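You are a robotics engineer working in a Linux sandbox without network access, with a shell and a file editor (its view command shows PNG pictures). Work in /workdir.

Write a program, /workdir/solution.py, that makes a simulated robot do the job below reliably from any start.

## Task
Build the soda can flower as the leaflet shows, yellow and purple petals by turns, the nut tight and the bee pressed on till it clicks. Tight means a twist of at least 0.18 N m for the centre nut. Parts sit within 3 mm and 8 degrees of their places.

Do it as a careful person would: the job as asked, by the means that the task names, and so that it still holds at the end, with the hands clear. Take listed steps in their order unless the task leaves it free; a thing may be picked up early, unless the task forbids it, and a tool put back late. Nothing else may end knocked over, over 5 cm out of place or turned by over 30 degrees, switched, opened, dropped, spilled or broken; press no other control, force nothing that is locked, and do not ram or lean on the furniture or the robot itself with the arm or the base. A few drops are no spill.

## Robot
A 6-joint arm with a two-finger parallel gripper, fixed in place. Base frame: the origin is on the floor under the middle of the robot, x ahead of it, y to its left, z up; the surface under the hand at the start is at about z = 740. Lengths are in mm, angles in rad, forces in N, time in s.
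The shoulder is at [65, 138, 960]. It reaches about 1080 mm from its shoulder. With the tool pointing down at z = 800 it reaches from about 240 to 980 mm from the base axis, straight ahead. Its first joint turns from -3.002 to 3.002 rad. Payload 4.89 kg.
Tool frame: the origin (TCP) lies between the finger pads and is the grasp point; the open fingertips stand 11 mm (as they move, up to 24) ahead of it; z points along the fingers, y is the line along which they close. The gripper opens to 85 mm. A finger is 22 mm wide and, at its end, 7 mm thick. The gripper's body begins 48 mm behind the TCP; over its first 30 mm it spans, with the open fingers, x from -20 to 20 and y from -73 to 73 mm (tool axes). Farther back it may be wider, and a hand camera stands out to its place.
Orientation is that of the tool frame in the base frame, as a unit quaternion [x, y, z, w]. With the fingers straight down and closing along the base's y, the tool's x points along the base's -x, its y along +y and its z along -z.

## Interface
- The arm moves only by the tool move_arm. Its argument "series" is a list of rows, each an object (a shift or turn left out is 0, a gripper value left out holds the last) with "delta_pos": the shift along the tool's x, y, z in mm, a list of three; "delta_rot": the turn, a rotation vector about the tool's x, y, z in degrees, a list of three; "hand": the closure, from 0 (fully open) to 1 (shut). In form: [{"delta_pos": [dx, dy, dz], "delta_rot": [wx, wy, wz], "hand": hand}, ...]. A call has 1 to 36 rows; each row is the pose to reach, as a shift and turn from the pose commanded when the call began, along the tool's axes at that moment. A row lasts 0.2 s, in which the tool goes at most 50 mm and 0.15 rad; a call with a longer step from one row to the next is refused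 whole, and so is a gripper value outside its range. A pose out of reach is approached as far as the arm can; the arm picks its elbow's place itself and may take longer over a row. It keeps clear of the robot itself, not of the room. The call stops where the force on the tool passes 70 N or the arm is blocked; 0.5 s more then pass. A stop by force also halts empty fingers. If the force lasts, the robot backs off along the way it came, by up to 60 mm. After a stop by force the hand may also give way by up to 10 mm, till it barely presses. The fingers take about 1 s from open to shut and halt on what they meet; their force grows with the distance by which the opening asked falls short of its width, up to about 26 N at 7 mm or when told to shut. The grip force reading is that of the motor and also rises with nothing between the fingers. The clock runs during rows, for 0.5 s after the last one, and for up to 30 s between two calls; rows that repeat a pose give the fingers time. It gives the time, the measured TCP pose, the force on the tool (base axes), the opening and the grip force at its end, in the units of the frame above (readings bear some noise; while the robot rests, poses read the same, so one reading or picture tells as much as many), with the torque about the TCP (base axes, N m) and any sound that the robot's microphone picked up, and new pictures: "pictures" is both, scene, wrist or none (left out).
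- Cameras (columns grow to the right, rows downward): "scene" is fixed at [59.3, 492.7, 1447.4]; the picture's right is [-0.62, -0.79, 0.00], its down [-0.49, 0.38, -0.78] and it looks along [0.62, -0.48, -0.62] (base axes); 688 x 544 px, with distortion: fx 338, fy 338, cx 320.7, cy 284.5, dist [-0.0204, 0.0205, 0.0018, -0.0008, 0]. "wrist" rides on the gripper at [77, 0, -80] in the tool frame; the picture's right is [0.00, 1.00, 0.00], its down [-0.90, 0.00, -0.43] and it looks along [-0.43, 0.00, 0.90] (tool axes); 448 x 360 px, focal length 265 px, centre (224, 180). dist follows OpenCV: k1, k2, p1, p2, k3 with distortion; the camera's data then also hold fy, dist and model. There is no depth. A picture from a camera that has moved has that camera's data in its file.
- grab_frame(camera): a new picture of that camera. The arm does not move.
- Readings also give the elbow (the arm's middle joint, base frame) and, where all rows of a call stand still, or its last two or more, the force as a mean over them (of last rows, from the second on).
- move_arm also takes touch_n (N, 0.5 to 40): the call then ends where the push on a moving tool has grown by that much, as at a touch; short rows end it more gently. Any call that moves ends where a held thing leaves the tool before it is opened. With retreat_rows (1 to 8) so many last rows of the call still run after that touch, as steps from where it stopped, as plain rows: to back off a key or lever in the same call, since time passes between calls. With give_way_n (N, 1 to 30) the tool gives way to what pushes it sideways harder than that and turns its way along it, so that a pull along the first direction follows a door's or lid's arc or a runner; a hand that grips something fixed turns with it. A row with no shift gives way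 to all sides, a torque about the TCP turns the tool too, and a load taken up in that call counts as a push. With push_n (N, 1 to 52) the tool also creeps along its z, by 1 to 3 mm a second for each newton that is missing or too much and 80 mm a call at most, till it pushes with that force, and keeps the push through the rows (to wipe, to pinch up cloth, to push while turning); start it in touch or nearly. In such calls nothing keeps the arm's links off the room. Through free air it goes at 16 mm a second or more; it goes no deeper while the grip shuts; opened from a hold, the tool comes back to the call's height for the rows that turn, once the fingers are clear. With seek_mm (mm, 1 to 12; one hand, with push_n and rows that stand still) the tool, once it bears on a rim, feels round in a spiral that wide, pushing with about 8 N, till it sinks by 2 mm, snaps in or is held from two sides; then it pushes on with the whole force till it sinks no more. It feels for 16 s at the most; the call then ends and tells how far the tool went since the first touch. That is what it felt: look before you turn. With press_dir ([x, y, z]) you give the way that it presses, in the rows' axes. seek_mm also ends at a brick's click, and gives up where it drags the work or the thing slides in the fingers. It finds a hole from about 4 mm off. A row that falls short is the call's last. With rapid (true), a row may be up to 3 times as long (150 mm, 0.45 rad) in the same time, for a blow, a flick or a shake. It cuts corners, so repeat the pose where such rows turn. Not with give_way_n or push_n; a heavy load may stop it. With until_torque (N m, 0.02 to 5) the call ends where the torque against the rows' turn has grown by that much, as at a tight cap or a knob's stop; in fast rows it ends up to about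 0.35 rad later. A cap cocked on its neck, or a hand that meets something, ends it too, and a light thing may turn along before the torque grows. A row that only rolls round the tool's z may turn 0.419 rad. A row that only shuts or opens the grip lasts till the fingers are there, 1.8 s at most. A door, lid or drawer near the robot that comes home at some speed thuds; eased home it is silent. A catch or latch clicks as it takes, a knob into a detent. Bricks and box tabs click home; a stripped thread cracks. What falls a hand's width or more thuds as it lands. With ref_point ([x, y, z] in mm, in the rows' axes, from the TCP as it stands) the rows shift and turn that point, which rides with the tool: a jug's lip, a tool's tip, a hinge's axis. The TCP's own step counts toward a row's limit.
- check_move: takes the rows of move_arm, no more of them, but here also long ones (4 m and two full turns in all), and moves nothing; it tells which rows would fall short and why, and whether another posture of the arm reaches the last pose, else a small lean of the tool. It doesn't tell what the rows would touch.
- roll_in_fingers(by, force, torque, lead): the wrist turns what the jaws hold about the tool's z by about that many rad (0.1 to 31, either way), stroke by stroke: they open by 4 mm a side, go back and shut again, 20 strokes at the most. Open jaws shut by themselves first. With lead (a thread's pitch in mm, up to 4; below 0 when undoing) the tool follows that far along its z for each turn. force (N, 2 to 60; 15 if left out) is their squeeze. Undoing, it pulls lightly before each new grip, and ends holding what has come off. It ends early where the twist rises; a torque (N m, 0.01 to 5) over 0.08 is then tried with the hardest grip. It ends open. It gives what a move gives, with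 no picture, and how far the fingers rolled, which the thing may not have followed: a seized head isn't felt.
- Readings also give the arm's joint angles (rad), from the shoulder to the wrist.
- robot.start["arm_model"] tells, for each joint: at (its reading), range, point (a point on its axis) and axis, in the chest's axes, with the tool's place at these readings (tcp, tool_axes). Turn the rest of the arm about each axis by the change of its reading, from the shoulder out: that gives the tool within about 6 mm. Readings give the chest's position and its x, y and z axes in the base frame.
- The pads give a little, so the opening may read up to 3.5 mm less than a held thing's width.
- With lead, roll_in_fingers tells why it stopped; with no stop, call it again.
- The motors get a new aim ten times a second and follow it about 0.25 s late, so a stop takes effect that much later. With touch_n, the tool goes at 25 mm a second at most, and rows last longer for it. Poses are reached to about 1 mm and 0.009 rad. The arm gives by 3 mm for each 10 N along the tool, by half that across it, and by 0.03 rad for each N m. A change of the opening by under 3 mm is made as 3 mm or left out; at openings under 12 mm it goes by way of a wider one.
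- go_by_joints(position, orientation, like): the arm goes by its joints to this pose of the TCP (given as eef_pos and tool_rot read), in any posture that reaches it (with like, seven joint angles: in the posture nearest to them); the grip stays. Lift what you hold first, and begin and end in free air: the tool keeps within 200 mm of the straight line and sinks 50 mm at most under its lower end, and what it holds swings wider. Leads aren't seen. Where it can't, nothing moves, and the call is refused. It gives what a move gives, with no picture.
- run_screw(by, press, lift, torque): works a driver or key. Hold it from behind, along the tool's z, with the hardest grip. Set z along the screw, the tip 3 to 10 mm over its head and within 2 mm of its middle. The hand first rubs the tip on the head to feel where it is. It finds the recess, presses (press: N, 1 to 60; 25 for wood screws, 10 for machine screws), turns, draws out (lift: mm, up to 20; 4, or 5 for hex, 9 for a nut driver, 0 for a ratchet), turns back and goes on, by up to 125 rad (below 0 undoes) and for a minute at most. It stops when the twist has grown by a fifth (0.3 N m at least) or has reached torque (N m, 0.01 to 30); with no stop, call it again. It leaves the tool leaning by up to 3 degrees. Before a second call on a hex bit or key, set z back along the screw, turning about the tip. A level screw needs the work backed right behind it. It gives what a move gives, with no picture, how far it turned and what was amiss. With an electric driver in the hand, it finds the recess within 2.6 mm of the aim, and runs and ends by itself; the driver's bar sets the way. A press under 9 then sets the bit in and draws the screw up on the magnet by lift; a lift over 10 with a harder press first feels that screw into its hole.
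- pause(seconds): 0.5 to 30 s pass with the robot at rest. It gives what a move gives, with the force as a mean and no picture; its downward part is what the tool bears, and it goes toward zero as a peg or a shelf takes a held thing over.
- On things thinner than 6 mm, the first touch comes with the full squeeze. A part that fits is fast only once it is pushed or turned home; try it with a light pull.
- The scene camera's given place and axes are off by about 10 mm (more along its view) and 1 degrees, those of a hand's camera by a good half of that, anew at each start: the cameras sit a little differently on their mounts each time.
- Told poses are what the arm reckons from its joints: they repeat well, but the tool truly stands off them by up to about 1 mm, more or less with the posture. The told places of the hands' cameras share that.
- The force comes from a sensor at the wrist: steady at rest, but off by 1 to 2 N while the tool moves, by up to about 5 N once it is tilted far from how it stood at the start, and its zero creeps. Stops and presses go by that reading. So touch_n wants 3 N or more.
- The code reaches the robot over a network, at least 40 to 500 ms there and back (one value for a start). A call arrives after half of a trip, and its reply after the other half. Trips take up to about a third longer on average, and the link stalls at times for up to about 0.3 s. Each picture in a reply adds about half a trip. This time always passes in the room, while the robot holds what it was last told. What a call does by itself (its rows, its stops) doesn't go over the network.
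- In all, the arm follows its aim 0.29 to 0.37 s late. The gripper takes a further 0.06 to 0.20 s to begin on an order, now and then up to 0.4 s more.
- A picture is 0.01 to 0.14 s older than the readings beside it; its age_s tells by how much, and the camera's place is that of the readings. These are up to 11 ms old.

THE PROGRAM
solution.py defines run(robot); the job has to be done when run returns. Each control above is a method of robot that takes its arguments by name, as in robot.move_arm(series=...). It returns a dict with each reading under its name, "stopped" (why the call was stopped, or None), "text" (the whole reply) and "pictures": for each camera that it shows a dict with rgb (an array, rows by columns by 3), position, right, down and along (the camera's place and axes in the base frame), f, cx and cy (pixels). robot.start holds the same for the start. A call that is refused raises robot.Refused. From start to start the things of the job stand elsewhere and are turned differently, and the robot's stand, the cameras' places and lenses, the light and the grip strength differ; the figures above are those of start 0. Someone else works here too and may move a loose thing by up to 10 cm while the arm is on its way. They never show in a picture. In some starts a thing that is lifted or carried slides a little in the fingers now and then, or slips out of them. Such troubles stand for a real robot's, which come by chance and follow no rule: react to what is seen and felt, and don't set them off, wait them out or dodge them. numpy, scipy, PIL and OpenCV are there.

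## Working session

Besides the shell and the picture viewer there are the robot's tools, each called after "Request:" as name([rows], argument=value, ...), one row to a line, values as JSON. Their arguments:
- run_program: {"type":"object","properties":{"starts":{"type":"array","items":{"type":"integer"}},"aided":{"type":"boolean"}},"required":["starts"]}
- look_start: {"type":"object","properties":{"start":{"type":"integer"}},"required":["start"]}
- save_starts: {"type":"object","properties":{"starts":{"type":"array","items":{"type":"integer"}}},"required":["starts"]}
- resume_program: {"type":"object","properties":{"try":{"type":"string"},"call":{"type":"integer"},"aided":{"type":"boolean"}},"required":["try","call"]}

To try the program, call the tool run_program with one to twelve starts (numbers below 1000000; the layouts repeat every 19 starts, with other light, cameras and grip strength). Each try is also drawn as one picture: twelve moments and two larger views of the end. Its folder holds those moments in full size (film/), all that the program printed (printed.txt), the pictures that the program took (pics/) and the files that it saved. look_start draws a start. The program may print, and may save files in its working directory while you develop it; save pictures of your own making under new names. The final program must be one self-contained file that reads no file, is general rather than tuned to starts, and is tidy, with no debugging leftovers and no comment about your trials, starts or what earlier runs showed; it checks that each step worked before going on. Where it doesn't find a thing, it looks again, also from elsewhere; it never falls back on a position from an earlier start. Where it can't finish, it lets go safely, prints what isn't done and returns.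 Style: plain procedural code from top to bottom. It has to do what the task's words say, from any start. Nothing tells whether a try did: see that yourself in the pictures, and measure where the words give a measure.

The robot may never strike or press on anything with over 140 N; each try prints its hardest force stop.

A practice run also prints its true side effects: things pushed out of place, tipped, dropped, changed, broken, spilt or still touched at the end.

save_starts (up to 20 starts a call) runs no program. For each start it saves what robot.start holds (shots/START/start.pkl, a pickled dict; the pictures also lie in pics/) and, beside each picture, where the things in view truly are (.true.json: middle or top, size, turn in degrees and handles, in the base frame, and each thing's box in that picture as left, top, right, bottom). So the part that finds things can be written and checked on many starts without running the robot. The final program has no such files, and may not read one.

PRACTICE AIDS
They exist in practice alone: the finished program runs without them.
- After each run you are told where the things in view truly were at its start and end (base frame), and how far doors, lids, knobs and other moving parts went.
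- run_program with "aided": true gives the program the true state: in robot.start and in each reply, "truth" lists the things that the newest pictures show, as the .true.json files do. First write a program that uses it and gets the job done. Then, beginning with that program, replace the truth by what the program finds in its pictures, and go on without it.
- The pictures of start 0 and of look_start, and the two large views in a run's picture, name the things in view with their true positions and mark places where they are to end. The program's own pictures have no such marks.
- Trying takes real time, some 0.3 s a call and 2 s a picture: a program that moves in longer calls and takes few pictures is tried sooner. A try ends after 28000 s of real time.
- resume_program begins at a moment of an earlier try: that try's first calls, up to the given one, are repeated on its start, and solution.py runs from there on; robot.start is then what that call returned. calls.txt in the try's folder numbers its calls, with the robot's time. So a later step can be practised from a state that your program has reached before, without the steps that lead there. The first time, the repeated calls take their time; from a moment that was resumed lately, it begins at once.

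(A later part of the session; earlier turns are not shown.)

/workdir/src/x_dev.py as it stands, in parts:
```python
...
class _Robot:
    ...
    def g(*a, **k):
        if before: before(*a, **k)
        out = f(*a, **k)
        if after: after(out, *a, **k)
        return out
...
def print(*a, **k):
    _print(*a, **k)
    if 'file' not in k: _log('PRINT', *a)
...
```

Request:
run_program(starts=[57,58,59,60,62,64,66,67,68,71,74,75])

```text
start 57: the program ran to its end; ended at 4106 s after 1438 calls; force stops 0; side effects: none; picture: runs/062_start57/film.png
truly, at the start (base frame, mm): stem stand middle [643.0, -8.0, 837.0], turned 180.0 degrees; bamboo spacer middle [499.0, -87.0, 748.0], turned 174.0 degrees; collar with leaves middle [671.0, -193.0, 747.0], turned 175.0 degrees; bamboo spacer middle [621.0, -293.0, 748.0], turned -22.0 degrees; collar with leaves middle [786.0, -262.0, 747.0], turned -2.0 degrees; bamboo spacer middle [648.0, -128.0, 748.0], turned -71.0 degrees; five-pointed calyx middle [726.0, -428.0, 748.0], turned -70.0 degrees; slotted hub middle [498.0, -240.0, 753.0], turned -83.0 degrees; can bottom dome middle [488.0, -353.0, 748.0], turned 68.0 degrees; yellow petal middle [484.0, 287.0, 761.0], turned 16.0 degrees; yellow petal middle [495.0, 246.0, 761.0], turned 16.0 degrees; yellow petal middle [506.0, 206.0, 761.0], turned 16.0 degrees; yellow petal middle [518.0, 165.0, 761.0], turned 16.0 degrees; yellow petal middle [529.0, 125.0, 761.0], turned 16.0 degrees; purple petal middle [862.0, 261.0, 743.0], turned -27.0 degrees; purple petal middle [679.0, 247.0, 761.0], turned 0.0 degrees
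truly, at the end (base frame, mm): stem stand middle [642.0, -10.0, 837.0], turned -180.0 degrees; bamboo spacer middle [642.0, -10.0, 828.0], turned -178.0 degrees; collar with leaves middle [642.0, -10.0, 815.0], turned -176.0 degrees; collar with leaves middle [643.0, -9.0, 843.0], turned 9.0 degrees; slotted hub middle [643.0, -10.0, 893.0], turned -78.0 degrees; can bottom dome middle [643.0, -10.0, 901.0], turned 97.0 degrees; yellow petal middle [393.0, -450.0, 743.0], turned -64.0 degrees; yellow petal middle [698.0, -62.0, 896.0], turned -45.0 degrees; yellow petal middle [358.0, 234.0, 743.0], turned 1.0 degrees; yellow petal middle [660.0, -1.0, 907.0], turned -88.0 degrees; yellow petal middle [708.0, 29.0, 896.0], turned 30.0 degrees; purple petal middle [761.0, 214.0, 752.0], turned 131.0 degrees; purple petal middle [504.0, -12.0, 754.0], turned 113.0 degrees; purple petal middle [659.0, -84.0, 894.0], turned -78.0 degrees; purple petal middle [352.0, -241.0, 743.0], turned -61.0 degrees; purple petal middle [694.0, 25.0, 913.0], turned 82.0 degrees
Setback: the nut slipped out of the fingers
Setback: the yellow petal did not go into its slot
Setback: the yellow petal did not go into its slot
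Setback: the purple petal did not go into its slot
Setback: no yellow is in sight
Setback: the petal on its side slipped out of the fingers
Setback: a part is not where it was left
Setback: the hand met something over the petal on its side
Setback: the hand met something over the petal on its side
Setback: the hand met something over the petal on its side
Setback: the hand met something over the petal on its side
Setback: the hand met something over the petal on its side
Stopped because the hand met something over the petal on its side
Not done: yellow, yellow, yellow, purple, purple, purple, purple
calls 1438 time 4105.4

start 58: the program ran to its end; ended at 1732 s after 785 calls; force stops 0; side effects: none; picture: runs/062_start58/film.png
truly, at the start (base frame, mm): stem stand middle [757.0, 24.0, 837.0], turned -44.0 degrees; collar with leaves middle [830.0, -211.0, 747.0], turned -102.0 degrees; bamboo spacer middle [627.0, -75.0, 748.0], turned -7.0 degrees; collar with leaves middle [843.0, -377.0, 747.0], turned 82.0 degrees; bamboo spacer middle [520.0, -80.0, 748.0], turned 44.0 degrees; five-pointed calyx middle [992.0, -243.0, 748.0], turned 144.0 degrees; slotted hub middle [682.0, -196.0, 753.0], turned 86.0 degrees; can bottom dome middle [695.0, -339.0, 748.0], turned -79.0 degrees; yellow petal middle [640.0, 405.0, 754.0], turned -154.0 degrees; yellow petal middle [512.0, 328.0, 743.0], turned -158.0 degrees; yellow petal middle [654.0, 305.0, 761.0], turned 0.0 degrees; yellow petal middle [654.0, 263.0, 761.0], turned 0.0 degrees; yellow petal middle [542.0, 172.0, 743.0], turned 158.0 degrees; purple petal middle [811.0, 340.0, 761.0], turned -4.0 degrees; purple petal middle [809.0, 299.0, 761.0], turned -4.0 degrees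; purple petal middle [806.0, 257.0, 761.0], turned -4.0 degrees
truly, at the end (base frame, mm): stem stand middle [757.0, 24.0, 837.0], turned -45.0 degrees; collar with leaves middle [756.0, 24.0, 815.0], turned -6.0 degrees; collar with leaves middle [757.0, 24.0, 843.0], turned -171.0 degrees; slotted hub middle [757.0, 24.0, 893.0], turned 114.0 degrees; can bottom dome middle [756.0, 24.0, 901.0], turned -50.0 degrees; yellow petal middle [814.0, 75.0, 894.0], turned 42.0 degrees; yellow petal middle [681.0, 16.0, 894.0], turned -174.0 degrees; yellow petal middle [742.0, -50.0, 894.0], turned -102.0 degrees; yellow petal middle [823.0, -14.0, 894.0], turned -30.0 degrees; yellow petal middle [726.0, 93.0, 894.0], turned 114.0 degrees; purple petal middle [788.0, -45.0, 894.0], turned -66.0 degrees; purple petal middle [692.0, 61.0, 896.0], turned 150.0 degrees; purple petal middle [701.0, -27.0, 894.0], turned -138.0 degrees; purple petal middle [773.0, 99.0, 894.0], turned 78.0 degrees; purple petal middle [833.0, 32.0, 894.0], turned 6.0 degrees; centre nut middle [757.0, 24.0, 915.0], turned -2.0 degrees
Setback: the purple petal did not go into its slot
Setback: no purple is in sight
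The flower is built.
calls 785 time 1731.6

start 59: the program ran to its end; ended at 1721 s after 658 calls; force stops 0; side effects: none; picture: runs/062_start59/film.png
truly, at the start (base frame, mm): stem stand middle [771.0, -178.0, 837.0], turned -82.0 degrees; bamboo spacer middle [863.0, -432.0, 748.0], turned 68.0 degrees; collar with leaves middle [888.0, -79.0, 747.0], turned -99.0 degrees; bamboo spacer middle [838.0, -315.0, 748.0], turned -13.0 degrees; collar with leaves middle [912.0, -382.0, 747.0], turned -82.0 degrees; bamboo spacer middle [773.0, -316.0, 748.0], turned 135.0 degrees; five-pointed calyx middle [858.0, -569.0, 748.0], turned 60.0 degrees; slotted hub middle [746.0, -416.0, 753.0], turned -103.0 degrees; can bottom dome middle [549.0, -221.0, 748.0], turned 59.0 degrees; yellow petal middle [568.0, 217.0, 743.0], turned -178.0 degrees; yellow petal middle [704.0, 147.0, 761.0], turned 0.0 degrees; yellow petal middle [485.0, 71.0, 743.0], turned -166.0 degrees; yellow petal middle [704.0, 63.0, 761.0], turned 0.0 degrees; yellow petal middle [553.0, -103.0, 743.0], turned 179.0 degrees; purple petal middle [812.0, 219.0, 757.0], turned -25.0 degrees; purple petal middle [852.0, 169.0, 761.0], turned -1.0 degrees
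truly, at the end (base frame, mm): stem stand middle [771.0, -178.0, 837.0], turned -82.0 degrees; collar with leaves middle [770.0, -178.0, 814.0], turned -7.0 degrees; collar with leaves middle [770.0, -178.0, 842.0], turned -7.0 degrees; slotted hub middle [771.0, -178.0, 892.0], turned -81.0 degrees; can bottom dome middle [549.0, -221.0, 748.0], turned 59.0 degrees; yellow petal middle [735.0, -245.0, 894.0], turned -118.0 degrees; yellow petal middle [824.0, -232.0, 894.0], turned -45.0 degrees; yellow petal middle [706.0, -166.0, 913.0], turned -145.0 degrees; yellow petal middle [838.0, -144.0, 895.0], turned 27.0 degrees; yellow petal middle [695.0, -166.0, 894.0], turned 171.0 degrees; purple petal middle [852.0, 169.0, 761.0], turned -1.0 degrees; purple petal middle [852.0, 127.0, 761.0], turned -1.0 degrees; purple petal middle [851.0, 85.0, 761.0], turned -1.0 degrees; purple petal middle [443.0, -192.0, 743.0], turned -19.0 degrees; centre nut middle [516.0, -357.0, 747.0], turned -19.0 degrees; bee cap middle [600.0, -482.0, 754.0], turned -40.0 degrees
Setback: the yellow petal did not go into its slot
Setback: no yellow is in sight
Setback: no yellow is in sight
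Setback: no yellow is in sight
Setback: no yellow is in sight
Stopped because no yellow is in sight
Not done: yellow, purple, purple, purple, purple, purple, dome, nut, bee
calls 658 time 1720.6

start 60: the program ran to its end; ended at 1425 s after 652 calls; force stops 0; side effects: none; picture: runs/062_start60/film.png
truly, at the start (base frame, mm): stem stand middle [695.0, -50.0, 837.0], turned -74.0 degrees; bamboo spacer middle [508.0, -329.0, 748.0], turned -118.0 degrees; collar with leaves middle [651.0, -455.0, 747.0], turned 82.0 degrees; bamboo spacer middle [506.0, -58.0, 748.0], turned 46.0 degrees; collar with leaves middle [908.0, -336.0, 747.0], turned 131.0 degrees; bamboo spacer middle [406.0, -132.0, 748.0], turned -35.0 degrees; five-pointed calyx middle [747.0, -381.0, 748.0], turned -133.0 degrees; slotted hub middle [618.0, -232.0, 753.0], turned -58.0 degrees; can bottom dome middle [521.0, -413.0, 748.0], turned 66.0 degrees; yellow petal middle [475.0, 253.0, 743.0], turned -159.0 degrees; yellow petal middle [604.0, 247.0, 761.0], turned 0.0 degrees; yellow petal middle [604.0, 205.0, 761.0], turned 0.0 degrees; yellow petal middle [429.0, 196.0, 743.0], turned 179.0 degrees; yellow petal middle [504.0, 68.0, 743.0], turned 4.0 degrees; purple petal middle [767.0, 285.0, 761.0], turned -1.0 degrees; purple petal middle [766.0, 243.0, 761.0], turned -1.0 degrees
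truly, at the end (base frame, mm): stem stand middle [638.0, -59.0, 837.0], turned -74.0 degrees; collar with leaves middle [637.0, -59.0, 843.0], turned 179.0 degrees; bamboo spacer middle [637.0, -59.0, 800.0], turned 38.0 degrees; collar with leaves middle [637.0, -59.0, 815.0], turned -170.0 degrees; bamboo spacer middle [637.0, -59.0, 828.0], turned 1.0 degrees; slotted hub middle [638.0, -59.0, 893.0], turned -35.0 degrees; can bottom dome middle [637.0, -59.0, 901.0], turned 108.0 degrees; yellow petal middle [562.0, -60.0, 894.0], turned -179.0 degrees; yellow petal middle [700.0, -103.0, 896.0], turned -35.0 degrees; yellow petal middle [616.0, -132.0, 894.0], turned -107.0 degrees; yellow petal middle [614.0, 12.0, 896.0], turned 109.0 degrees; yellow petal middle [698.0, -14.0, 896.0], turned 37.0 degrees; purple petal middle [576.0, -16.0, 896.0], turned 145.0 degrees; purple petal middle [714.0, -58.0, 896.0], turned 1.0 degrees; purple petal middle [578.0, -105.0, 896.0], turned -143.0 degrees; purple petal middle [663.0, -131.0, 894.0], turned -71.0 degrees
The flower is built.
calls 652 time 1425.0

start 62: the program ran to its end; ended at 1425 s after 621 calls; force stops 0; side effects: none; picture: runs/062_start62/film.png
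truly, at the start (base frame, mm): stem stand middle [746.0, -55.0, 837.0], turned 93.0 degrees; bamboo spacer middle [538.0, -312.0, 748.0], turned 129.0 degrees; collar with leaves middle [432.0, -147.0, 747.0], turned 39.0 degrees; bamboo spacer middle [726.0, -387.0, 748.0], turned -31.0 degrees; collar with leaves middle [784.0, -335.0, 747.0], turned -172.0 degrees; bamboo spacer middle [946.0, -362.0, 748.0], turned 66.0 degrees; five-pointed calyx middle [680.0, -479.0, 748.0], turned 170.0 degrees; slotted hub middle [732.0, -215.0, 753.0], turned -35.0 degrees; can bottom dome middle [569.0, -375.0, 748.0], turned 107.0 degrees; yellow petal middle [483.0, 320.0, 743.0], turned 180.0 degrees; yellow petal middle [388.0, 175.0, 743.0], turned -125.0 degrees; yellow petal middle [604.0, 205.0, 761.0], turned 0.0 degrees; yellow petal middle [604.0, 163.0, 761.0], turned 0.0 degrees; yellow petal middle [538.0, 9.0, 743.0], turned -34.0 degrees; purple petal middle [640.0, 346.0, 736.0], turned 65.0 degrees; purple petal middle [780.0, 276.0, 761.0], turned 0.0 degrees
truly, at the end (base frame, mm): stem stand middle [745.0, -55.0, 837.0], turned 93.0 degrees; bamboo spacer middle [745.0, -55.0, 800.0], turned 138.0 degrees; collar with leaves middle [745.0, -55.0, 843.0], turned 8.0 degrees; bamboo spacer middle [745.0, -55.0, 828.0], turned 6.0 degrees; collar with leaves middle [745.0, -55.0, 815.0], turned -178.0 degrees; slotted hub middle [746.0, -55.0, 893.0], turned -35.0 degrees; can bottom dome middle [745.0, -55.0, 902.0], turned 139.0 degrees; yellow petal middle [768.0, 18.0, 896.0], turned 73.0 degrees; yellow petal middle [685.0, -100.0, 896.0], turned -143.0 degrees; yellow petal middle [822.0, -54.0, 894.0], turned 1.0 degrees; yellow petal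 middle [684.0, -11.0, 896.0], turned 145.0 degrees; yellow petal middle [770.0, -126.0, 896.0], turned -71.0 degrees; purple petal middle [721.0, 18.0, 894.0], turned 109.0 degrees; purple petal middle [806.0, -10.0, 896.0], turned 37.0 degrees; purple petal middle [670.0, -55.0, 896.0], turned -179.0 degrees; purple petal middle [807.0, -98.0, 896.0], turned -35.0 degrees
The flower is built.
calls 621 time 1424.7

start 64: the program ran to its end; ended at 2054 s after 796 calls; force stops 0; side effects: none; picture: runs/062_start64/film.png
truly, at the start (base frame, mm): stem stand middle [663.0, -136.0, 837.0], turned -109.0 degrees; bamboo spacer middle [379.0, -249.0, 748.0], turned -44.0 degrees; collar with leaves middle [762.0, -383.0, 747.0], turned -90.0 degrees; bamboo spacer middle [852.0, -521.0, 748.0], turned 45.0 degrees; collar with leaves middle [852.0, -413.0, 747.0], turned -48.0 degrees; bamboo spacer middle [669.0, -612.0, 748.0], turned -122.0 degrees; five-pointed calyx middle [688.0, -536.0, 748.0], turned -73.0 degrees; slotted hub middle [628.0, -386.0, 753.0], turned -95.0 degrees; can bottom dome middle [592.0, -283.0, 748.0], turned 84.0 degrees; yellow petal middle [623.0, 211.0, 761.0], turned -5.0 degrees; yellow petal middle [619.0, 169.0, 761.0], turned -5.0 degrees; yellow petal middle [480.0, 155.0, 743.0], turned 151.0 degrees; yellow petal middle [611.0, 85.0, 761.0], turned -5.0 degrees; yellow petal middle [607.0, 43.0, 761.0], turned -5.0 degrees; purple petal middle [740.0, 212.0, 758.0], turned 146.0 degrees; purple petal middle [760.0, 158.0, 761.0], turned -3.0 degrees
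truly, at the end (base frame, mm): yellow petal middle [725.0, -135.0, 914.0], turned -19.0 degrees; purple petal middle [737.0, -148.0, 895.0], turned -10.0 degrees; bee cap middle [515.0, -525.0, 754.0], turned -39.0 degrees; bee pick middle [567.0, -675.0, 794.0], turned -90.0 degrees; coir block middle [567.0, -745.0, 772.0], turned -90.0 degrees; pick holder middle [567.0, -672.0, 755.0], turned -90.0 degrees; can pot middle [567.0, -830.0, 767.0], turned -90.0 degrees; tea towel middle [741.0, -845.0, 767.0], its own corners [[645.0, -768.0, 755.0], [723.0, -777.0, 766.0], [829.0, -951.0, 755.0], [700.0, -784.0, 791.0]], 19% lying open; gift tray middle [737.0, -820.0, 752.0], turned -90.0 degrees
Setback: no yellow is in sight
Setback: no yellow is in sight
Setback: no yellow is in sight
Setback: no yellow is in sight
Stopped because no yellow is in sight
Not done: yellow, bee
calls 796 time 2054.1

start 66: the program ran to its end; ended at 1390 s after 617 calls; force stops 0; side effects: none; picture: runs/062_start66/film.png
truly, at the start (base frame, mm): stem stand middle [591.0, -205.0, 837.0], turned -31.0 degrees; bamboo spacer middle [431.0, -93.0, 748.0], turned 140.0 degrees; collar with leaves middle [635.0, -538.0, 747.0], turned 92.0 degrees; bamboo spacer middle [683.0, -450.0, 748.0], turned 3.0 degrees; collar with leaves middle [867.0, -348.0, 747.0], turned -86.0 degrees; bamboo spacer middle [734.0, -286.0, 748.0], turned -168.0 degrees; five-pointed calyx middle [830.0, -490.0, 748.0], turned 101.0 degrees; slotted hub middle [594.0, -372.0, 753.0], turned -92.0 degrees; can bottom dome middle [545.0, -526.0, 748.0], turned 78.0 degrees; yellow petal middle [537.0, 210.0, 754.0], turned -94.0 degrees; yellow petal middle [367.0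, 153.0, 743.0], turned 84.0 degrees; yellow petal middle [554.0, 105.0, 761.0], turned 0.0 degrees; yellow petal middle [417.0, 41.0, 743.0], turned -47.0 degrees; yellow petal middle [554.0, 21.0, 761.0], turned 0.0 degrees; purple petal middle [672.0, 202.0, 761.0], turned -3.0 degrees; purple petal middle [670.0, 160.0, 761.0], turned -3.0 degrees
truly, at the end (base frame, mm): stem stand middle [591.0, -205.0, 837.0], turned -31.0 degrees; collar with leaves middle [590.0, -204.0, 815.0], turned 163.0 degrees; collar with leaves middle [590.0, -204.0, 843.0], turned -17.0 degrees; bamboo spacer middle [590.0, -205.0, 800.0], turned -174.0 degrees; slotted hub middle [591.0, -205.0, 893.0], turned -90.0 degrees; can bottom dome middle [590.0, -205.0, 902.0], turned 106.0 degrees; yellow petal middle [547.0, -266.0, 896.0], turned -126.0 degrees; yellow petal middle [518.0, -182.0, 894.0], turned 162.0 degrees; yellow petal middle [591.0, -129.0, 894.0], turned 90.0 degrees; yellow petal middle [635.0, -266.0, 896.0], turned -54.0 degrees; yellow petal middle [663.0, -181.0, 894.0], turned 18.0 degrees; purple petal middle [635.0, -144.0, 896.0], turned 54.0 degrees; purple petal middle [519.0, -229.0, 896.0], turned -162.0 degrees; purple petal middle [591.0, -280.0, 896.0], turned -90.0 degrees; purple petal middle [546.0, -144.0, 894.0], turned 126.0 degrees; purple petal middle [663.0, -228.0, 894.0], turned -18.0 degrees
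The flower is built.
calls 617 time 1390.4

start 67: the program ran to its end; ended at 1443 s after 614 calls; force stops 0; side effects: none; picture: runs/062_start67/film.png
truly, at the start (base frame, mm): stem stand middle [855.0, -119.0, 837.0], turned 174.0 degrees; bamboo spacer middle [763.0, 23.0, 748.0], turned -35.0 degrees; collar with leaves middle [708.0, -49.0, 747.0], turned 93.0 degrees; bamboo spacer middle [707.0, -515.0, 748.0], turned -165.0 degrees; collar with leaves middle [903.0, -406.0, 747.0], turned -92.0 degrees; bamboo spacer middle [498.0, -480.0, 748.0], turned 149.0 degrees; five-pointed calyx middle [711.0, -201.0, 748.0], turned -19.0 degrees; slotted hub middle [701.0, -329.0, 753.0], turned -102.0 degrees; can bottom dome middle [776.0, -571.0, 748.0], turned 11.0 degrees; yellow petal middle [704.0, 227.0, 761.0], turned 2.0 degrees; yellow petal middle [706.0, 185.0, 761.0], turned 2.0 degrees; yellow petal middle [573.0, 174.0, 743.0], turned 56.0 degrees; yellow petal middle [708.0, 101.0, 761.0], turned 2.0 degrees; yellow petal middle [587.0, -11.0, 743.0], turned 126.0 degrees; purple petal middle [876.0, 233.0, 761.0], turned -20.0 degrees; purple petal middle [862.0, 193.0, 761.0], turned -20.0 degrees
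truly, at the end (base frame, mm): stem stand middle [855.0, -119.0, 837.0], turned 174.0 degrees; bamboo spacer middle [854.0, -118.0, 800.0], turned -43.0 degrees; collar with leaves middle [854.0, -119.0, 815.0], turned -180.0 degrees; bamboo spacer middle [854.0, -118.0, 828.0], turned -148.0 degrees; collar with leaves middle [854.0, -118.0, 843.0], turned 0.0 degrees; slotted hub middle [855.0, -119.0, 893.0], turned -72.0 degrees; can bottom dome middle [854.0, -119.0, 902.0], turned 35.0 degrees; yellow petal middle [916.0, -75.0, 894.0], turned 35.0 degrees; yellow petal middle [831.0, -191.0, 896.0], turned -108.0 degrees; yellow petal middle [779.0, -119.0, 894.0], turned -180.0 degrees; yellow petal middle [916.0, -164.0, 894.0], turned -36.0 degrees; yellow petal middle [831.0, -48.0, 896.0], turned 108.0 degrees; purple petal middle [794.0, -164.0, 896.0], turned -144.0 degrees; purple petal middle [931.0, -119.0, 894.0], turned 0.0 degrees; purple petal middle [794.0, -75.0, 896.0], turned 144.0 degrees; purple petal middle [878.0, -191.0, 896.0], turned -72.0 degrees
The flower is built.
calls 614 time 1442.5

start 68: the program ran to its end; ended at 2652 s after 1006 calls; force stops 0; side effects: none; picture: runs/062_start68/film.png
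truly, at the start (base frame, mm): stem stand middle [476.0, -98.0, 837.0], turned -86.0 degrees; bamboo spacer middle [523.0, -305.0, 748.0], turned 121.0 degrees; collar with leaves middle [751.0, -436.0, 747.0], turned 118.0 degrees; bamboo spacer middle [504.0, -420.0, 748.0], turned 87.0 degrees; collar with leaves middle [669.0, -110.0, 747.0], turned 94.0 degrees; bamboo spacer middle [603.0, -252.0, 748.0], turned -10.0 degrees; five-pointed calyx middle [707.0, -564.0, 748.0], turned -95.0 degrees; slotted hub middle [374.0, -452.0, 753.0], turned -83.0 degrees; can bottom dome middle [718.0, -254.0, 748.0], turned 142.0 degrees; yellow petal middle [529.0, 250.0, 743.0], turned -170.0 degrees; yellow petal middle [580.0, 140.0, 761.0], turned -15.0 degrees; yellow petal middle [569.0, 100.0, 761.0], turned -15.0 degrees; yellow petal middle [371.0, 145.0, 743.0], turned 51.0 degrees; yellow petal middle [546.0, 19.0, 761.0], turned -15.0 degrees; purple petal middle [690.0, 266.0, 754.0], turned 180.0 degrees; purple petal middle [706.0, 203.0, 761.0], turned 6.0 degrees
truly, at the end (base frame, mm): stem stand middle [476.0, -98.0, 837.0], turned -86.0 degrees; collar with leaves middle [476.0, -98.0, 814.0], turned 167.0 degrees; bamboo spacer middle [475.0, -98.0, 800.0], turned 14.0 degrees; slotted hub middle [475.0, -98.0, 892.0], turned -54.0 degrees; can bottom dome middle [718.0, -254.0, 748.0], turned 142.0 degrees; yellow petal middle [578.0, 217.0, 743.0], turned 135.0 degrees; yellow petal middle [430.0, -37.0, 895.0], turned 127.0 degrees; yellow petal middle [474.0, -175.0, 895.0], turned -90.0 degrees; yellow petal middle [403.0, -123.0, 894.0], turned -162.0 degrees; yellow petal middle [548.0, -122.0, 894.0], turned -18.0 degrees; purple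 petal middle [607.0, -405.0, 743.0], turned -40.0 degrees; purple petal middle [706.0, 203.0, 761.0], turned 6.0 degrees; purple petal middle [520.0, -159.0, 894.0], turned -54.0 degrees; purple petal middle [435.0, -65.0, 911.0], turned 124.0 degrees; purple petal middle [485.0, -134.0, 922.0], turned -128.0 degrees; centre nut middle [558.0, -524.0, 747.0], turned 65.0 degrees
Setback: the spacer is not where it was
Setback: the petal's tab did not meet the stem where it should
Setback: the yellow slipped out of the fingers
Setback: the purple petal did not go into its slot
Setback: the fingers met something at the yellow
Setback: the fingers met something at the yellow
Setback: the fingers met something at the yellow
Setback: the fingers met something at the yellow
Setback: the fingers met something at the yellow
Setback: the fingers met something at the yellow
Setback: the fingers met something at the yellow
Stopped because the fingers met something at the yellow
Not done: yellow, yellow, purple, purple, purple, purple, dome, nut, bee
calls 1006 time 2652.3

start 71: the program ran to its end; ended at 2113 s after 943 calls; force stops 0; side effects: none; picture: runs/062_start71/film.png
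truly, at the start (base frame, mm): stem stand middle [645.0, -33.0, 837.0], turned -100.0 degrees; bamboo spacer middle [531.0, -20.0, 748.0], turned 2.0 degrees; collar with leaves middle [739.0, -202.0, 747.0], turned -101.0 degrees; bamboo spacer middle [519.0, 76.0, 748.0], turned 90.0 degrees; collar with leaves middle [945.0, -281.0, 747.0], turned 129.0 degrees; bamboo spacer middle [667.0, -135.0, 748.0], turned 79.0 degrees; five-pointed calyx middle [714.0, -358.0, 748.0], turned 128.0 degrees; slotted hub middle [618.0, -219.0, 753.0], turned -177.0 degrees; can bottom dome middle [586.0, -387.0, 748.0], turned -149.0 degrees; yellow petal middle [588.0, 363.0, 754.0], turned -49.0 degrees; yellow petal middle [604.0, 297.0, 761.0], turned 0.0 degrees; yellow petal middle [423.0, 145.0, 743.0], turned 174.0 degrees; yellow petal middle [543.0, 185.0, 752.0], turned -28.0 degrees; yellow petal middle [634.0, 93.0, 743.0], turned -107.0 degrees; purple petal middle [729.0, 339.0, 761.0], turned 0.0 degrees; purple petal middle [729.0, 297.0, 761.0], turned 0.0 degrees
truly, at the end (base frame, mm): stem stand middle [645.0, -33.0, 837.0], turned -100.0 degrees; bamboo spacer middle [645.0, -33.0, 828.0], turned 12.0 degrees; collar with leaves middle [645.0, -32.0, 815.0], turned 5.0 degrees; collar with leaves middle [646.0, -33.0, 843.0], turned -178.0 degrees; bamboo spacer middle [645.0, -33.0, 800.0], turned 89.0 degrees; slotted hub middle [645.0, -32.0, 893.0], turned -145.0 degrees; can bottom dome middle [646.0, -32.0, 902.0], turned -120.0 degrees; yellow petal middle [706.0, -78.0, 894.0], turned -37.0 degrees; yellow petal middle [620.0, -104.0, 894.0], turned -109.0 degrees; yellow petal middle [569.0, -31.0, 894.0], turned 179.0 degrees; yellow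 petal middle [622.0, 40.0, 894.0], turned 107.0 degrees; yellow petal middle [707.0, 12.0, 894.0], turned 35.0 degrees; purple petal middle [583.0, -76.0, 896.0], turned -145.0 degrees; purple petal middle [584.0, 13.0, 894.0], turned 143.0 degrees; purple petal middle [721.0, -34.0, 894.0], turned -1.0 degrees; purple petal middle [669.0, 39.0, 896.0], turned 71.0 degrees
Setback: no yellow is in sight
Setback: no yellow is in sight
The flower is built.
calls 943 time 2112.8

start 74: the program ran to its end; ended at 2290 s after 787 calls; force stops 0; side effects: none; picture: runs/062_start74/film.png
truly, at the start (base frame, mm): stem stand middle [761.0, -118.0, 837.0], turned -96.0 degrees; bamboo spacer middle [564.0, -151.0, 748.0], turned 55.0 degrees; collar with leaves middle [847.0, -355.0, 747.0], turned -93.0 degrees; bamboo spacer middle [866.0, -252.0, 748.0], turned -101.0 degrees; collar with leaves middle [950.0, -380.0, 747.0], turned 13.0 degrees; bamboo spacer middle [562.0, -376.0, 748.0], turned 145.0 degrees; five-pointed calyx middle [558.0, -285.0, 748.0], turned 177.0 degrees; slotted hub middle [738.0, -313.0, 753.0], turned 77.0 degrees; can bottom dome middle [655.0, -484.0, 748.0], turned -72.0 degrees; yellow petal middle [704.0, 239.0, 761.0], turned 0.0 degrees; yellow petal middle [704.0, 197.0, 761.0], turned 0.0 degrees; yellow petal middle [475.0, 35.0, 743.0], turned 146.0 degrees; yellow petal middle [604.0, 57.0, 743.0], turned -174.0 degrees; yellow petal middle [720.0, 44.0, 752.0], turned 145.0 degrees; purple petal middle [839.0, 240.0, 761.0], turned -3.0 degrees; purple petal middle [837.0, 199.0, 761.0], turned -3.0 degrees
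truly, at the end (base frame, mm): stem stand middle [761.0, -118.0, 837.0], turned -96.0 degrees; collar with leaves middle [761.0, -118.0, 814.0], turned -8.0 degrees; bamboo spacer middle [760.0, -117.0, 800.0], turned -72.0 degrees; collar with leaves middle [761.0, -118.0, 842.0], turned -3.0 degrees; slotted hub middle [761.0, -117.0, 892.0], turned 99.0 degrees; can bottom dome middle [655.0, -484.0, 748.0], turned -72.0 degrees; yellow petal middle [686.0, -105.0, 894.0], turned 171.0 degrees; yellow petal middle [848.0, -125.0, 754.0], turned -46.0 degrees; yellow petal middle [786.0, -135.0, 908.0], turned -88.0 degrees; yellow petal middle [526.0, -487.0, 743.0], turned -38.0 degrees; yellow petal middle [749.0, -42.0, 894.0], turned 99.0 degrees; purple petal middle [839.0, 240.0, 761.0], turned -3.0 degrees; purple petal middle [837.0, 198.0, 761.0], turned -3.0 degrees; purple petal middle [834.0, 157.0, 761.0], turned -3.0 degrees; purple petal middle [773.0, -192.0, 895.0], turned -81.0 degrees; purple petal middle [527.0, 194.0, 743.0], turned 20.0 degrees
Setback: no yellow is in sight
Setback: a part is not where it was left
Setback: a part is not where it was left
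Setback: the arm found no way through
Setback: a part is not where it was left
Setback: the petal on its side cannot be reached where it lies
Setback: a part is not where it was left
Stopped because a part is not where it was left
Not done: yellow, yellow, yellow, purple, purple, purple, purple, dome, nut, bee
calls 787 time 2290.2

start 75: the program ran to its end; ended at 1406 s after 625 calls; force stops 0; side effects: none; picture: runs/062_start75/film.png
truly, at the start (base frame, mm): stem stand middle [717.0, -10.0, 837.0], turned -90.0 degrees; bamboo spacer middle [737.0, -353.0, 748.0], turned -72.0 degrees; collar with leaves middle [727.0, -466.0, 747.0], turned 33.0 degrees; bamboo spacer middle [634.0, 103.0, 748.0], turned -46.0 degrees; collar with leaves middle [844.0, -161.0, 747.0], turned 74.0 degrees; bamboo spacer middle [786.0, -289.0, 748.0], turned -62.0 degrees; five-pointed calyx middle [952.0, -188.0, 748.0], turned 100.0 degrees; slotted hub middle [619.0, -331.0, 753.0], turned -105.0 degrees; can bottom dome middle [456.0, -61.0, 748.0], turned -125.0 degrees; yellow petal middle [593.0, 348.0, 752.0], turned -27.0 degrees; yellow petal middle [657.0, 292.0, 761.0], turned 3.0 degrees; yellow petal middle [659.0, 250.0, 761.0], turned 3.0 degrees; yellow petal middle [661.0, 208.0, 761.0], turned 3.0 degrees; yellow petal middle [558.0, 219.0, 743.0], turned 63.0 degrees; purple petal middle [783.0, 372.0, 754.0], turned 137.0 degrees; purple petal middle [799.0, 313.0, 761.0], turned 5.0 degrees
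truly, at the end (base frame, mm): stem stand middle [672.0, 21.0, 837.0], turned -90.0 degrees; collar with leaves middle [672.0, 21.0, 843.0], turned -171.0 degrees; bamboo spacer middle [671.0, 21.0, 800.0], turned -32.0 degrees; collar with leaves middle [671.0, 21.0, 815.0], turned -175.0 degrees; bamboo spacer middle [671.0, 21.0, 828.0], turned -38.0 degrees; slotted hub middle [672.0, 21.0, 893.0], turned -68.0 degrees; can bottom dome middle [671.0, 21.0, 901.0], turned -110.0 degrees; yellow petal middle [643.0, 91.0, 894.0], turned 112.0 degrees; yellow petal middle [737.0, -19.0, 896.0], turned -32.0 degrees; yellow petal middle [597.0, 15.0, 896.0], turned -176.0 degrees; yellow petal middle [654.0, -53.0, 894.0], turned -104.0 degrees; yellow petal middle [729.0, 70.0, 896.0], turned 41.0 degrees; purple petal middle [608.0, 60.0, 896.0], turned 148.0 degrees; purple petal middle [701.0, -49.0, 896.0], turned -68.0 degrees; purple petal middle [615.0, -28.0, 896.0], turned -139.0 degrees; purple petal middle [747.0, 27.0, 896.0], turned 4.0 degrees
The flower is built.
calls 625 time 1406.4
```

```bash
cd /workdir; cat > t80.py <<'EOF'
import sys,re,glob,numpy as np
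def nums(s): return [np.array(list(map(float,g.split()))) for g in re.findall(r'\(([-\d. ]+)\)',s)]
for f in sys.argv[1:]:
    L=open(f+'/log.txt').read().split('\n'); print('==',f)
    starts=[i for i,l in enumerate(L) if l.startswith(' set_petal')]
    for i in starts:
        j=i+1
        while j<len(L) and not L[j].startswith(('STEP','SHIFT',' look_afresh',' put_down')): j+=1
        B=L[i:j]; tabs=[k for k,l in enumerate(B) if l.startswith('  tab')]
        t=[l for l in B if l.startswith('  touched')]
        n0=re.search(r'#(\d+)',B[1]).group(1)
        if not tabs: print(n0,[l for l in B if 'PRINT' in l]); continue
        touched,pred=map(float,re.findall(r'[\d.]+',t[0]))
        k=tabs[-1]; p0=nums(B[k-1])[0]; F0=nums(B[k-1])[2]; S=[]
        for l in B[k+1:]:
            if not l.startswith('    #'): break
            S.append(l)
        P=np.array([nums(l)[0] for l in S]); F=np.array([nums(l)[2] for l in S])-F0
        ok=any('let_go' in l for l in B)
        if not ok: P,F=P[:-1],F[:-1]
        th=[re.search(r'#(\d+)',l).group(1) for l in B if 'heard' in l]
        cl=[l for l in B if 'held after' in l][-1].split()[-1]
        print(n0,'dz%.1f'%(touched-pred),'cl',cl,'n%d'%len(tabs),B[k].split(')')[0][6:]+')',B[k].split(')')[1].split()[0],'first',np.round(P[0]-p0,1)[:2],'drift %.1f'%np.linalg.norm((P-p0)[:,:2],axis=1).max(),'drop %.1f'%(P[-1,2]-touched+52.5),'F %.1f'%np.linalg.norm(F,axis=1).max(),' '.join(l.split()[1] for l in B if 'slots' in l),'THUD'+','.join(th) if th else '','' if ok else 'ABORT')
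EOF
python3 t80.py runs/062_start{57,58,59,64,68,71,74} | cut -c1-170
```

```text
== runs/062_start57
182 dz-0.4 cl 0.90 n3 (0.42 0.00 1.20) 0.90 first [-0.1  0.2] drift 0.3 drop 0.9 F 0.9 y.........  
218 dz-0.4 cl 0.88 n4 (0.49 -0.12 1.20) 0.86 first [-0.2  0. ] drift 0.2 drop 9.2 F 2.0   ABORT
276 dz-0.1 cl 0.90 n2 (0.17 -0.16 0.70) 0.83 first [0.  0.4] drift 0.4 drop 1.4 F 0.6 y...y.....  
311 dz-1.7 cl 0.86 n7 (0.57 -0.03 1.40) 0.91 first [0.1 0. ] drift 0.3 drop 0.7 F 0.5 y...y...y.  
357 dz0.1 cl 0.89 n4 (0.23 0.11 1.60) 0.87 first [-0.3  0. ] drift 0.4 drop 7.9 F 3.5   ABORT
416 dz-0.1 cl 0.87 n4 (0.26 0.12 0.70) 0.90 first [-0.2  0. ] drift 0.2 drop 0.8 F 0.9 y.y.y...y.  
455 dz-0.5 cl 0.92 n5 (0.41 -0.08 1.50) 0.84 first [ 0.2 -0.1] drift 0.4 drop 0.9 F 1.2 y.y.y.y.y.  
494 dz-0.5 cl 0.87 n1 (0.25 -0.10 1.40) 0.91 first [ 0.1 -0.1] drift 0.1 drop 0.1 F 0.8 y.y.y.y.yp  
529 dz0.0 cl 0.80 n2 (0.26 -0.13 1.10) 0.79 first [-0.1 -0.1] drift 0.4 drop -0.1 F 0.8 y.ypy.y.yp  
566 dz-0.8 cl 0.83 n4 (0.29 0.14 1.40) 0.81 first [ 0.  -0.2] drift 0.2 drop 0.1 F 0.7 y.ypy.ypyp  
603 dz-0.2 cl 0.94 n6 (0.27 -0.16 1.20) 0.76 first [ 0.2 -0.2] drift 0.3 drop 0.6 F 0.9 y.ypypypyp  
657 dz0.4 cl 0.88 n10 (0.16 -0.13 1.40) 0.84 first [ 0.  -0.1] drift 1.0 drop 7.4 F 2.4   ABORT
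724 dz-0.1 cl 0.87 n3 (0.37 -0.02 1.80) 0.92 first [-0.1 -0.3] drift 0.4 drop 0.3 F 0.6 ypypypypyp  
== runs/062_start58
160 dz-1.1 cl 0.80 n3 (0.28 -0.06 0.80) 0.92 first [-0.1 -0.2] drift 0.2 drop 0.6 F 1.2 ..y.......  
196 dz-0.4 cl 0.87 n4 (0.54 0.04 1.60) 0.94 first [0.3 0.1] drift 0.4 drop 1.3 F 1.0 ..y.....y.  
237 dz-0.6 cl 0.89 n2 (0.23 0.16 1.10) 0.93 first [-0.3  0. ] drift 0.3 drop 0.4 F 1.1 ..y...y.y.  
272 dz-0.4 cl 0.93 n1 (0.36 -0.05 1.60) 0.89 first [-0.2 -0.1] drift 0.2 drop 0.0 F 0.9 ..y.y.y.y.  
306 dz-0.5 cl 0.85 n7 (0.34 0.04 0.70) 0.88 first [-0.1 -0.2] drift 0.2 drop 1.4 F 0.7 y.y.y.y.y.  
349 dz-0.6 cl 0.76 n3 (0.33 -0.04 1.40) 0.94 first [ 0.1 -0.3] drift 0.4 drop 1.1 F 0.8 y.y.y.y.yp  
385 dz-1.2 cl 0.94 n6 (0.16 -0.02 1.40) 0.89 first [0.1 0.1] drift 0.3 drop 7.9 F 2.2   ABORT
446 dz-1.0 cl 0.84 n5 (0.28 -0.02 0.90) 0.85 first [0. 0.] drift 0.2 drop 0.5 F 0.8 y.y.ypy.yp  
484 dz-1.0 cl 0.87 n3 (0.30 -0.04 1.40) 0.81 first [ 0.1 -0.2] drift 0.3 drop 0.9 F 0.6 y.ypypy.yp  
520 dz-1.3 cl 0.85 n6 (0.60 0.16 1.50) 0.77 first [ 0.  -0.1] drift 0.6 drop 1.3 F 1.8 y.y.ypypyp THUD544 
559 dz-0.7 cl 0.89 n2 (0.24 -0.16 1.30) 0.88 first [-0.1  0.1] drift 0.1 drop 1.1 F 1.3 ypy.ypypyp  
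649 dz-0.5 cl 0.72 n1 (0.44 0.04 1.30) 0.76 first [ 0.1 -0.1] drift 0.2 drop -0.1 F 1.0 ypypypypyp  
== runs/062_start59
199 dz0.0 cl 0.91 n2 (0.16 -0.03 1.70) 0.88 first [ 0.2 -0.1] drift 0.3 drop 0.7 F 1.7 ....y.....  
234 dz-0.0 cl 0.91 n4 (0.15 -0.18 1.00) 0.90 first [-0.1  0.1] drift 0.3 drop 0.8 F 1.3 y...y.....  
271 dz-0.1 cl 0.91 n7 (0.43 0.13 1.00) 0.94 first [0.  0.3] drift 1.0 drop 8.2 F 3.1   ABORT
333 dz-0.1 cl 0.77 n7 (0.28 0.08 0.95) 0.84 first [0.  0.1] drift 0.3 drop -0.0 F 0.9 y...y...y.  
373 dz0.1 cl 0.78 n2 (0.42 0.08 1.60) 0.92 first [ 0.2 -0.2] drift 0.4 drop 0.6 F 1.1 y.y.y...y.  
410 dz-0.1 cl 0.91 n6 (0.43 0.01 1.80) 0.93 first [ 0.3 -0.1] drift 0.4 drop 0.7 F 1.0 y...y.y.y.  
== runs/062_start64
201 dz-0.4 cl 0.89 n3 (0.33 -0.02 1.30) 0.94 first [ 0.3 -0.2] drift 0.6 drop 0.6 F 0.9 y.........  
237 dz-0.1 cl 0.87 n6 (0.35 0.04 1.40) 0.86 first [-0.1 -0.1] drift 0.3 drop 0.8 F 1.1 y...y.....  
280 dz-0.7 cl 0.83 n5 (0.14 0.09 1.20) 0.88 first [-0.3 -0.2] drift 0.4 drop 1.3 F 0.7 y...y...y.  
318 dz-0.2 cl 0.91 n2 (0.32 -0.05 1.70) 0.86 first [0.1 0.1] drift 0.1 drop 0.1 F 1.2 y...y.y.y.  
353 dz-0.5 cl 0.89 n4 (0.43 -0.14 1.40) 0.93 first [ 0.1 -0.2] drift 0.2 drop 0.5 F 0.6 y.y.y.y.y.  
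391 dz-0.3 cl 0.74 n3 (0.31 0.12 0.90) 0.88 first [-0.2  0. ] drift 0.4 drop 0.8 F 0.5 y.y.y.y.yp  
433 dz-0.3 cl 0.72 n3 (0.35 0.09 1.00) 0.91 first [0.3 0.2] drift 0.5 drop 0.5 F 1.0 y.ypy.y.yp  
475 dz-0.4 cl 0.81 n1 (0.35 -0.05 1.20) 0.85 first [0. 0.] drift 0.3 drop 1.0 F 1.0 y.ypy.ypyp  
509 dz-0.4 cl 0.85 n7 (0.29 0.01 1.40) 0.82 first [-0.1 -0.1] drift 0.2 drop -0.2 F 0.9 y.ypypypyp  
549 dz-0.1 cl 0.81 n4 (0.50 0.09 1.40) 0.84 first [0. 0.] drift 0.2 drop 0.8 F 1.2 ypypypypyp  
== runs/062_start68
235 ["PRINT Setback: the petal's tab did not meet the stem where it should"]
328 dz-0.0 cl 0.76 n2 (0.51 -0.04 1.10) 0.90 first [0. 0.] drift 0.2 drop 0.0 F 0.4 ......y...  
365 dz-0.9 cl 0.87 n1 (0.20 -0.03 1.10) 0.89 first [ 0.  -0.1] drift 0.2 drop 0.8 F 0.6 ..y...y...  
399 dz-0.7 cl 0.87 n2 (0.38 -0.13 1.40) 0.90 first [-0.1  0.2] drift 0.3 drop 0.4 F 0.4 ..y...y.y.  
434 dz-0.6 cl 0.91 n4 (0.35 -0.02 1.25) 0.94 first [ 0.1 -0.4] drift 0.4 drop 0.9 F 0.5 y.y...y.y.  
471 dz-1.1 cl 0.91 n3 (0.26 0.13 1.00) 0.84 first [-0.2  0.1] drift 0.2 drop 0.9 F 0.6 y.y.y.y.y.  
507 dz-0.2 cl 0.85 n4 (0.39 -0.07 1.40) 0.89 first [0.  0.2] drift 0.4 drop 0.5 F 0.4 y.y.y.y.yp  
546 dz-0.4 cl 0.76 n4 (0.21 0.12 1.00) 0.77 first [-0.1 -0.1] drift 0.2 drop 0.7 F 0.3 y.ypy.y.yp  
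583 dz0.0 cl 0.86 n1 (0.29 0.03 1.20) 0.89 first [-0.1  0.1] drift 0.4 drop 1.0 F 0.6 y.ypy.ypyp  
617 dz-0.9 cl 0.71 n4 (0.55 0.09 1.60) 0.92 first [0.3 0. ] drift 0.7 drop 7.6 F 2.6   ABORT
== runs/062_start71
218 dz-0.5 cl 0.92 n2 (0.28 0.09 1.00) 0.91 first [0.1 0.3] drift 0.3 drop 0.8 F 0.5 ........y.  
253 dz-0.2 cl 0.85 n4 (0.29 0.07 1.70) 0.91 first [0.2 0. ] drift 0.3 drop 0.7 F 0.8 ..y.....y.  
290 dz0.0 cl 0.87 n5 (0.49 -0.19 1.40) 0.88 first [-0.2  0. ] drift 0.5 drop 0.7 F 1.0 ..y.y...y.  
328 dz-0.1 cl 0.98 n2 (0.21 -0.06 1.10) 0.88 first [ 0.4 -0.1] drift 0.4 drop 0.8 F 0.8 ..y.y.y.y.  
363 dz-0.7 cl 0.89 n3 (0.45 -0.07 1.40) 0.91 first [0. 0.] drift 0.2 drop 0.7 F 1.0 y.y.y.y.y.  
399 dz-0.8 cl 0.84 n9 (0.43 -0.15 1.10) 0.92 first [0.1 0. ] drift 0.3 drop 1.2 F 1.5 y.y.y.ypy.  
441 dz-0.1 cl 0.90 n5 (0.27 0.03 1.30) 0.79 first [-0.1 -0.1] drift 0.4 drop 1.1 F 0.7 y.ypy.ypy.  
480 dz-0.2 cl 0.77 n3 (0.17 -0.11 1.40) 0.92 first [ 0.1 -0.1] drift 0.4 drop 0.5 F 0.7 y.y...ypyp THUD502,504 
569 dz-0.2 cl 0.92 n4 (0.46 0.13 1.00) 0.75 first [ 0.  -0.2] drift 0.8 drop 0.8 F 1.8 y...y.yp.p THUD593 
696 dz-1.0 cl 0.89 n4 (0.51 0.11 1.50) 0.87 first [0.1 0. ] drift 0.4 drop 0.8 F 1.2 y.y.y.yp.p  
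734 dz-0.4 cl 0.87 n7 (0.39 0.07 1.30) 0.94 first [-0.2 -0.2] drift 0.4 drop -0.1 F 0.8 y.y.y.ypyp  
774 dz-0.2 cl 0.88 n4 (0.27 -0.05 1.50) 0.69 first [-0.1  0. ] drift 0.2 drop 1.4 F 0.6 y.ypy.ypyp  
811 dz0.5 cl 0.86 n5 (0.27 0.16 1.40) 0.89 first [ 0.4 -0.2] drift 0.4 drop 0.7 F 1.3 y.ypypypyp  
849 dz-0.5 cl 0.85 n4 (0.49 -0.04 1.00) 0.87 first [ 0.2 -0.2] drift 0.5 drop 0.5 F 0.6 ypypypypyp  
== runs/062_start74
176 dz-0.7 cl 0.81 n5 (0.46 0.03 1.60) 0.89 first [-0.2 -0.1] drift 0.2 drop 0.8 F 1.4 ..y.......  
214 dz-0.3 cl 0.96 n4 (0.45 -0.12 1.60) 0.84 first [0.  0.2] drift 0.4 drop 1.1 F 0.9 ..y...y...  
251 dz-0.4 cl 0.79 n5 (0.31 0.01 1.90) 0.89 first [-0.2  0. ] drift 0.4 drop 0.5 F 0.6 y.y...y...  
289 dz-0.1 cl 0.88 n2 (0.19 -0.01 0.90) 0.92 first [-0.3  0. ] drift 0.4 drop 0.7 F 1.0 y.y...y.y.  
324 dz-0.2 cl 0.92 n2 (0.44 0.00 1.40) 0.84 first [ 0.1 -0.1] drift 0.2 drop 1.3 F 1.1 y.y.y.y.y.  
359 dz-0.3 cl 0.79 n5 (0.23 -0.00 1.30) 0.91 first [0.1 0. ] drift 0.2 drop 1.2 F 1.2 ..y.y..p.. THUD386 
```

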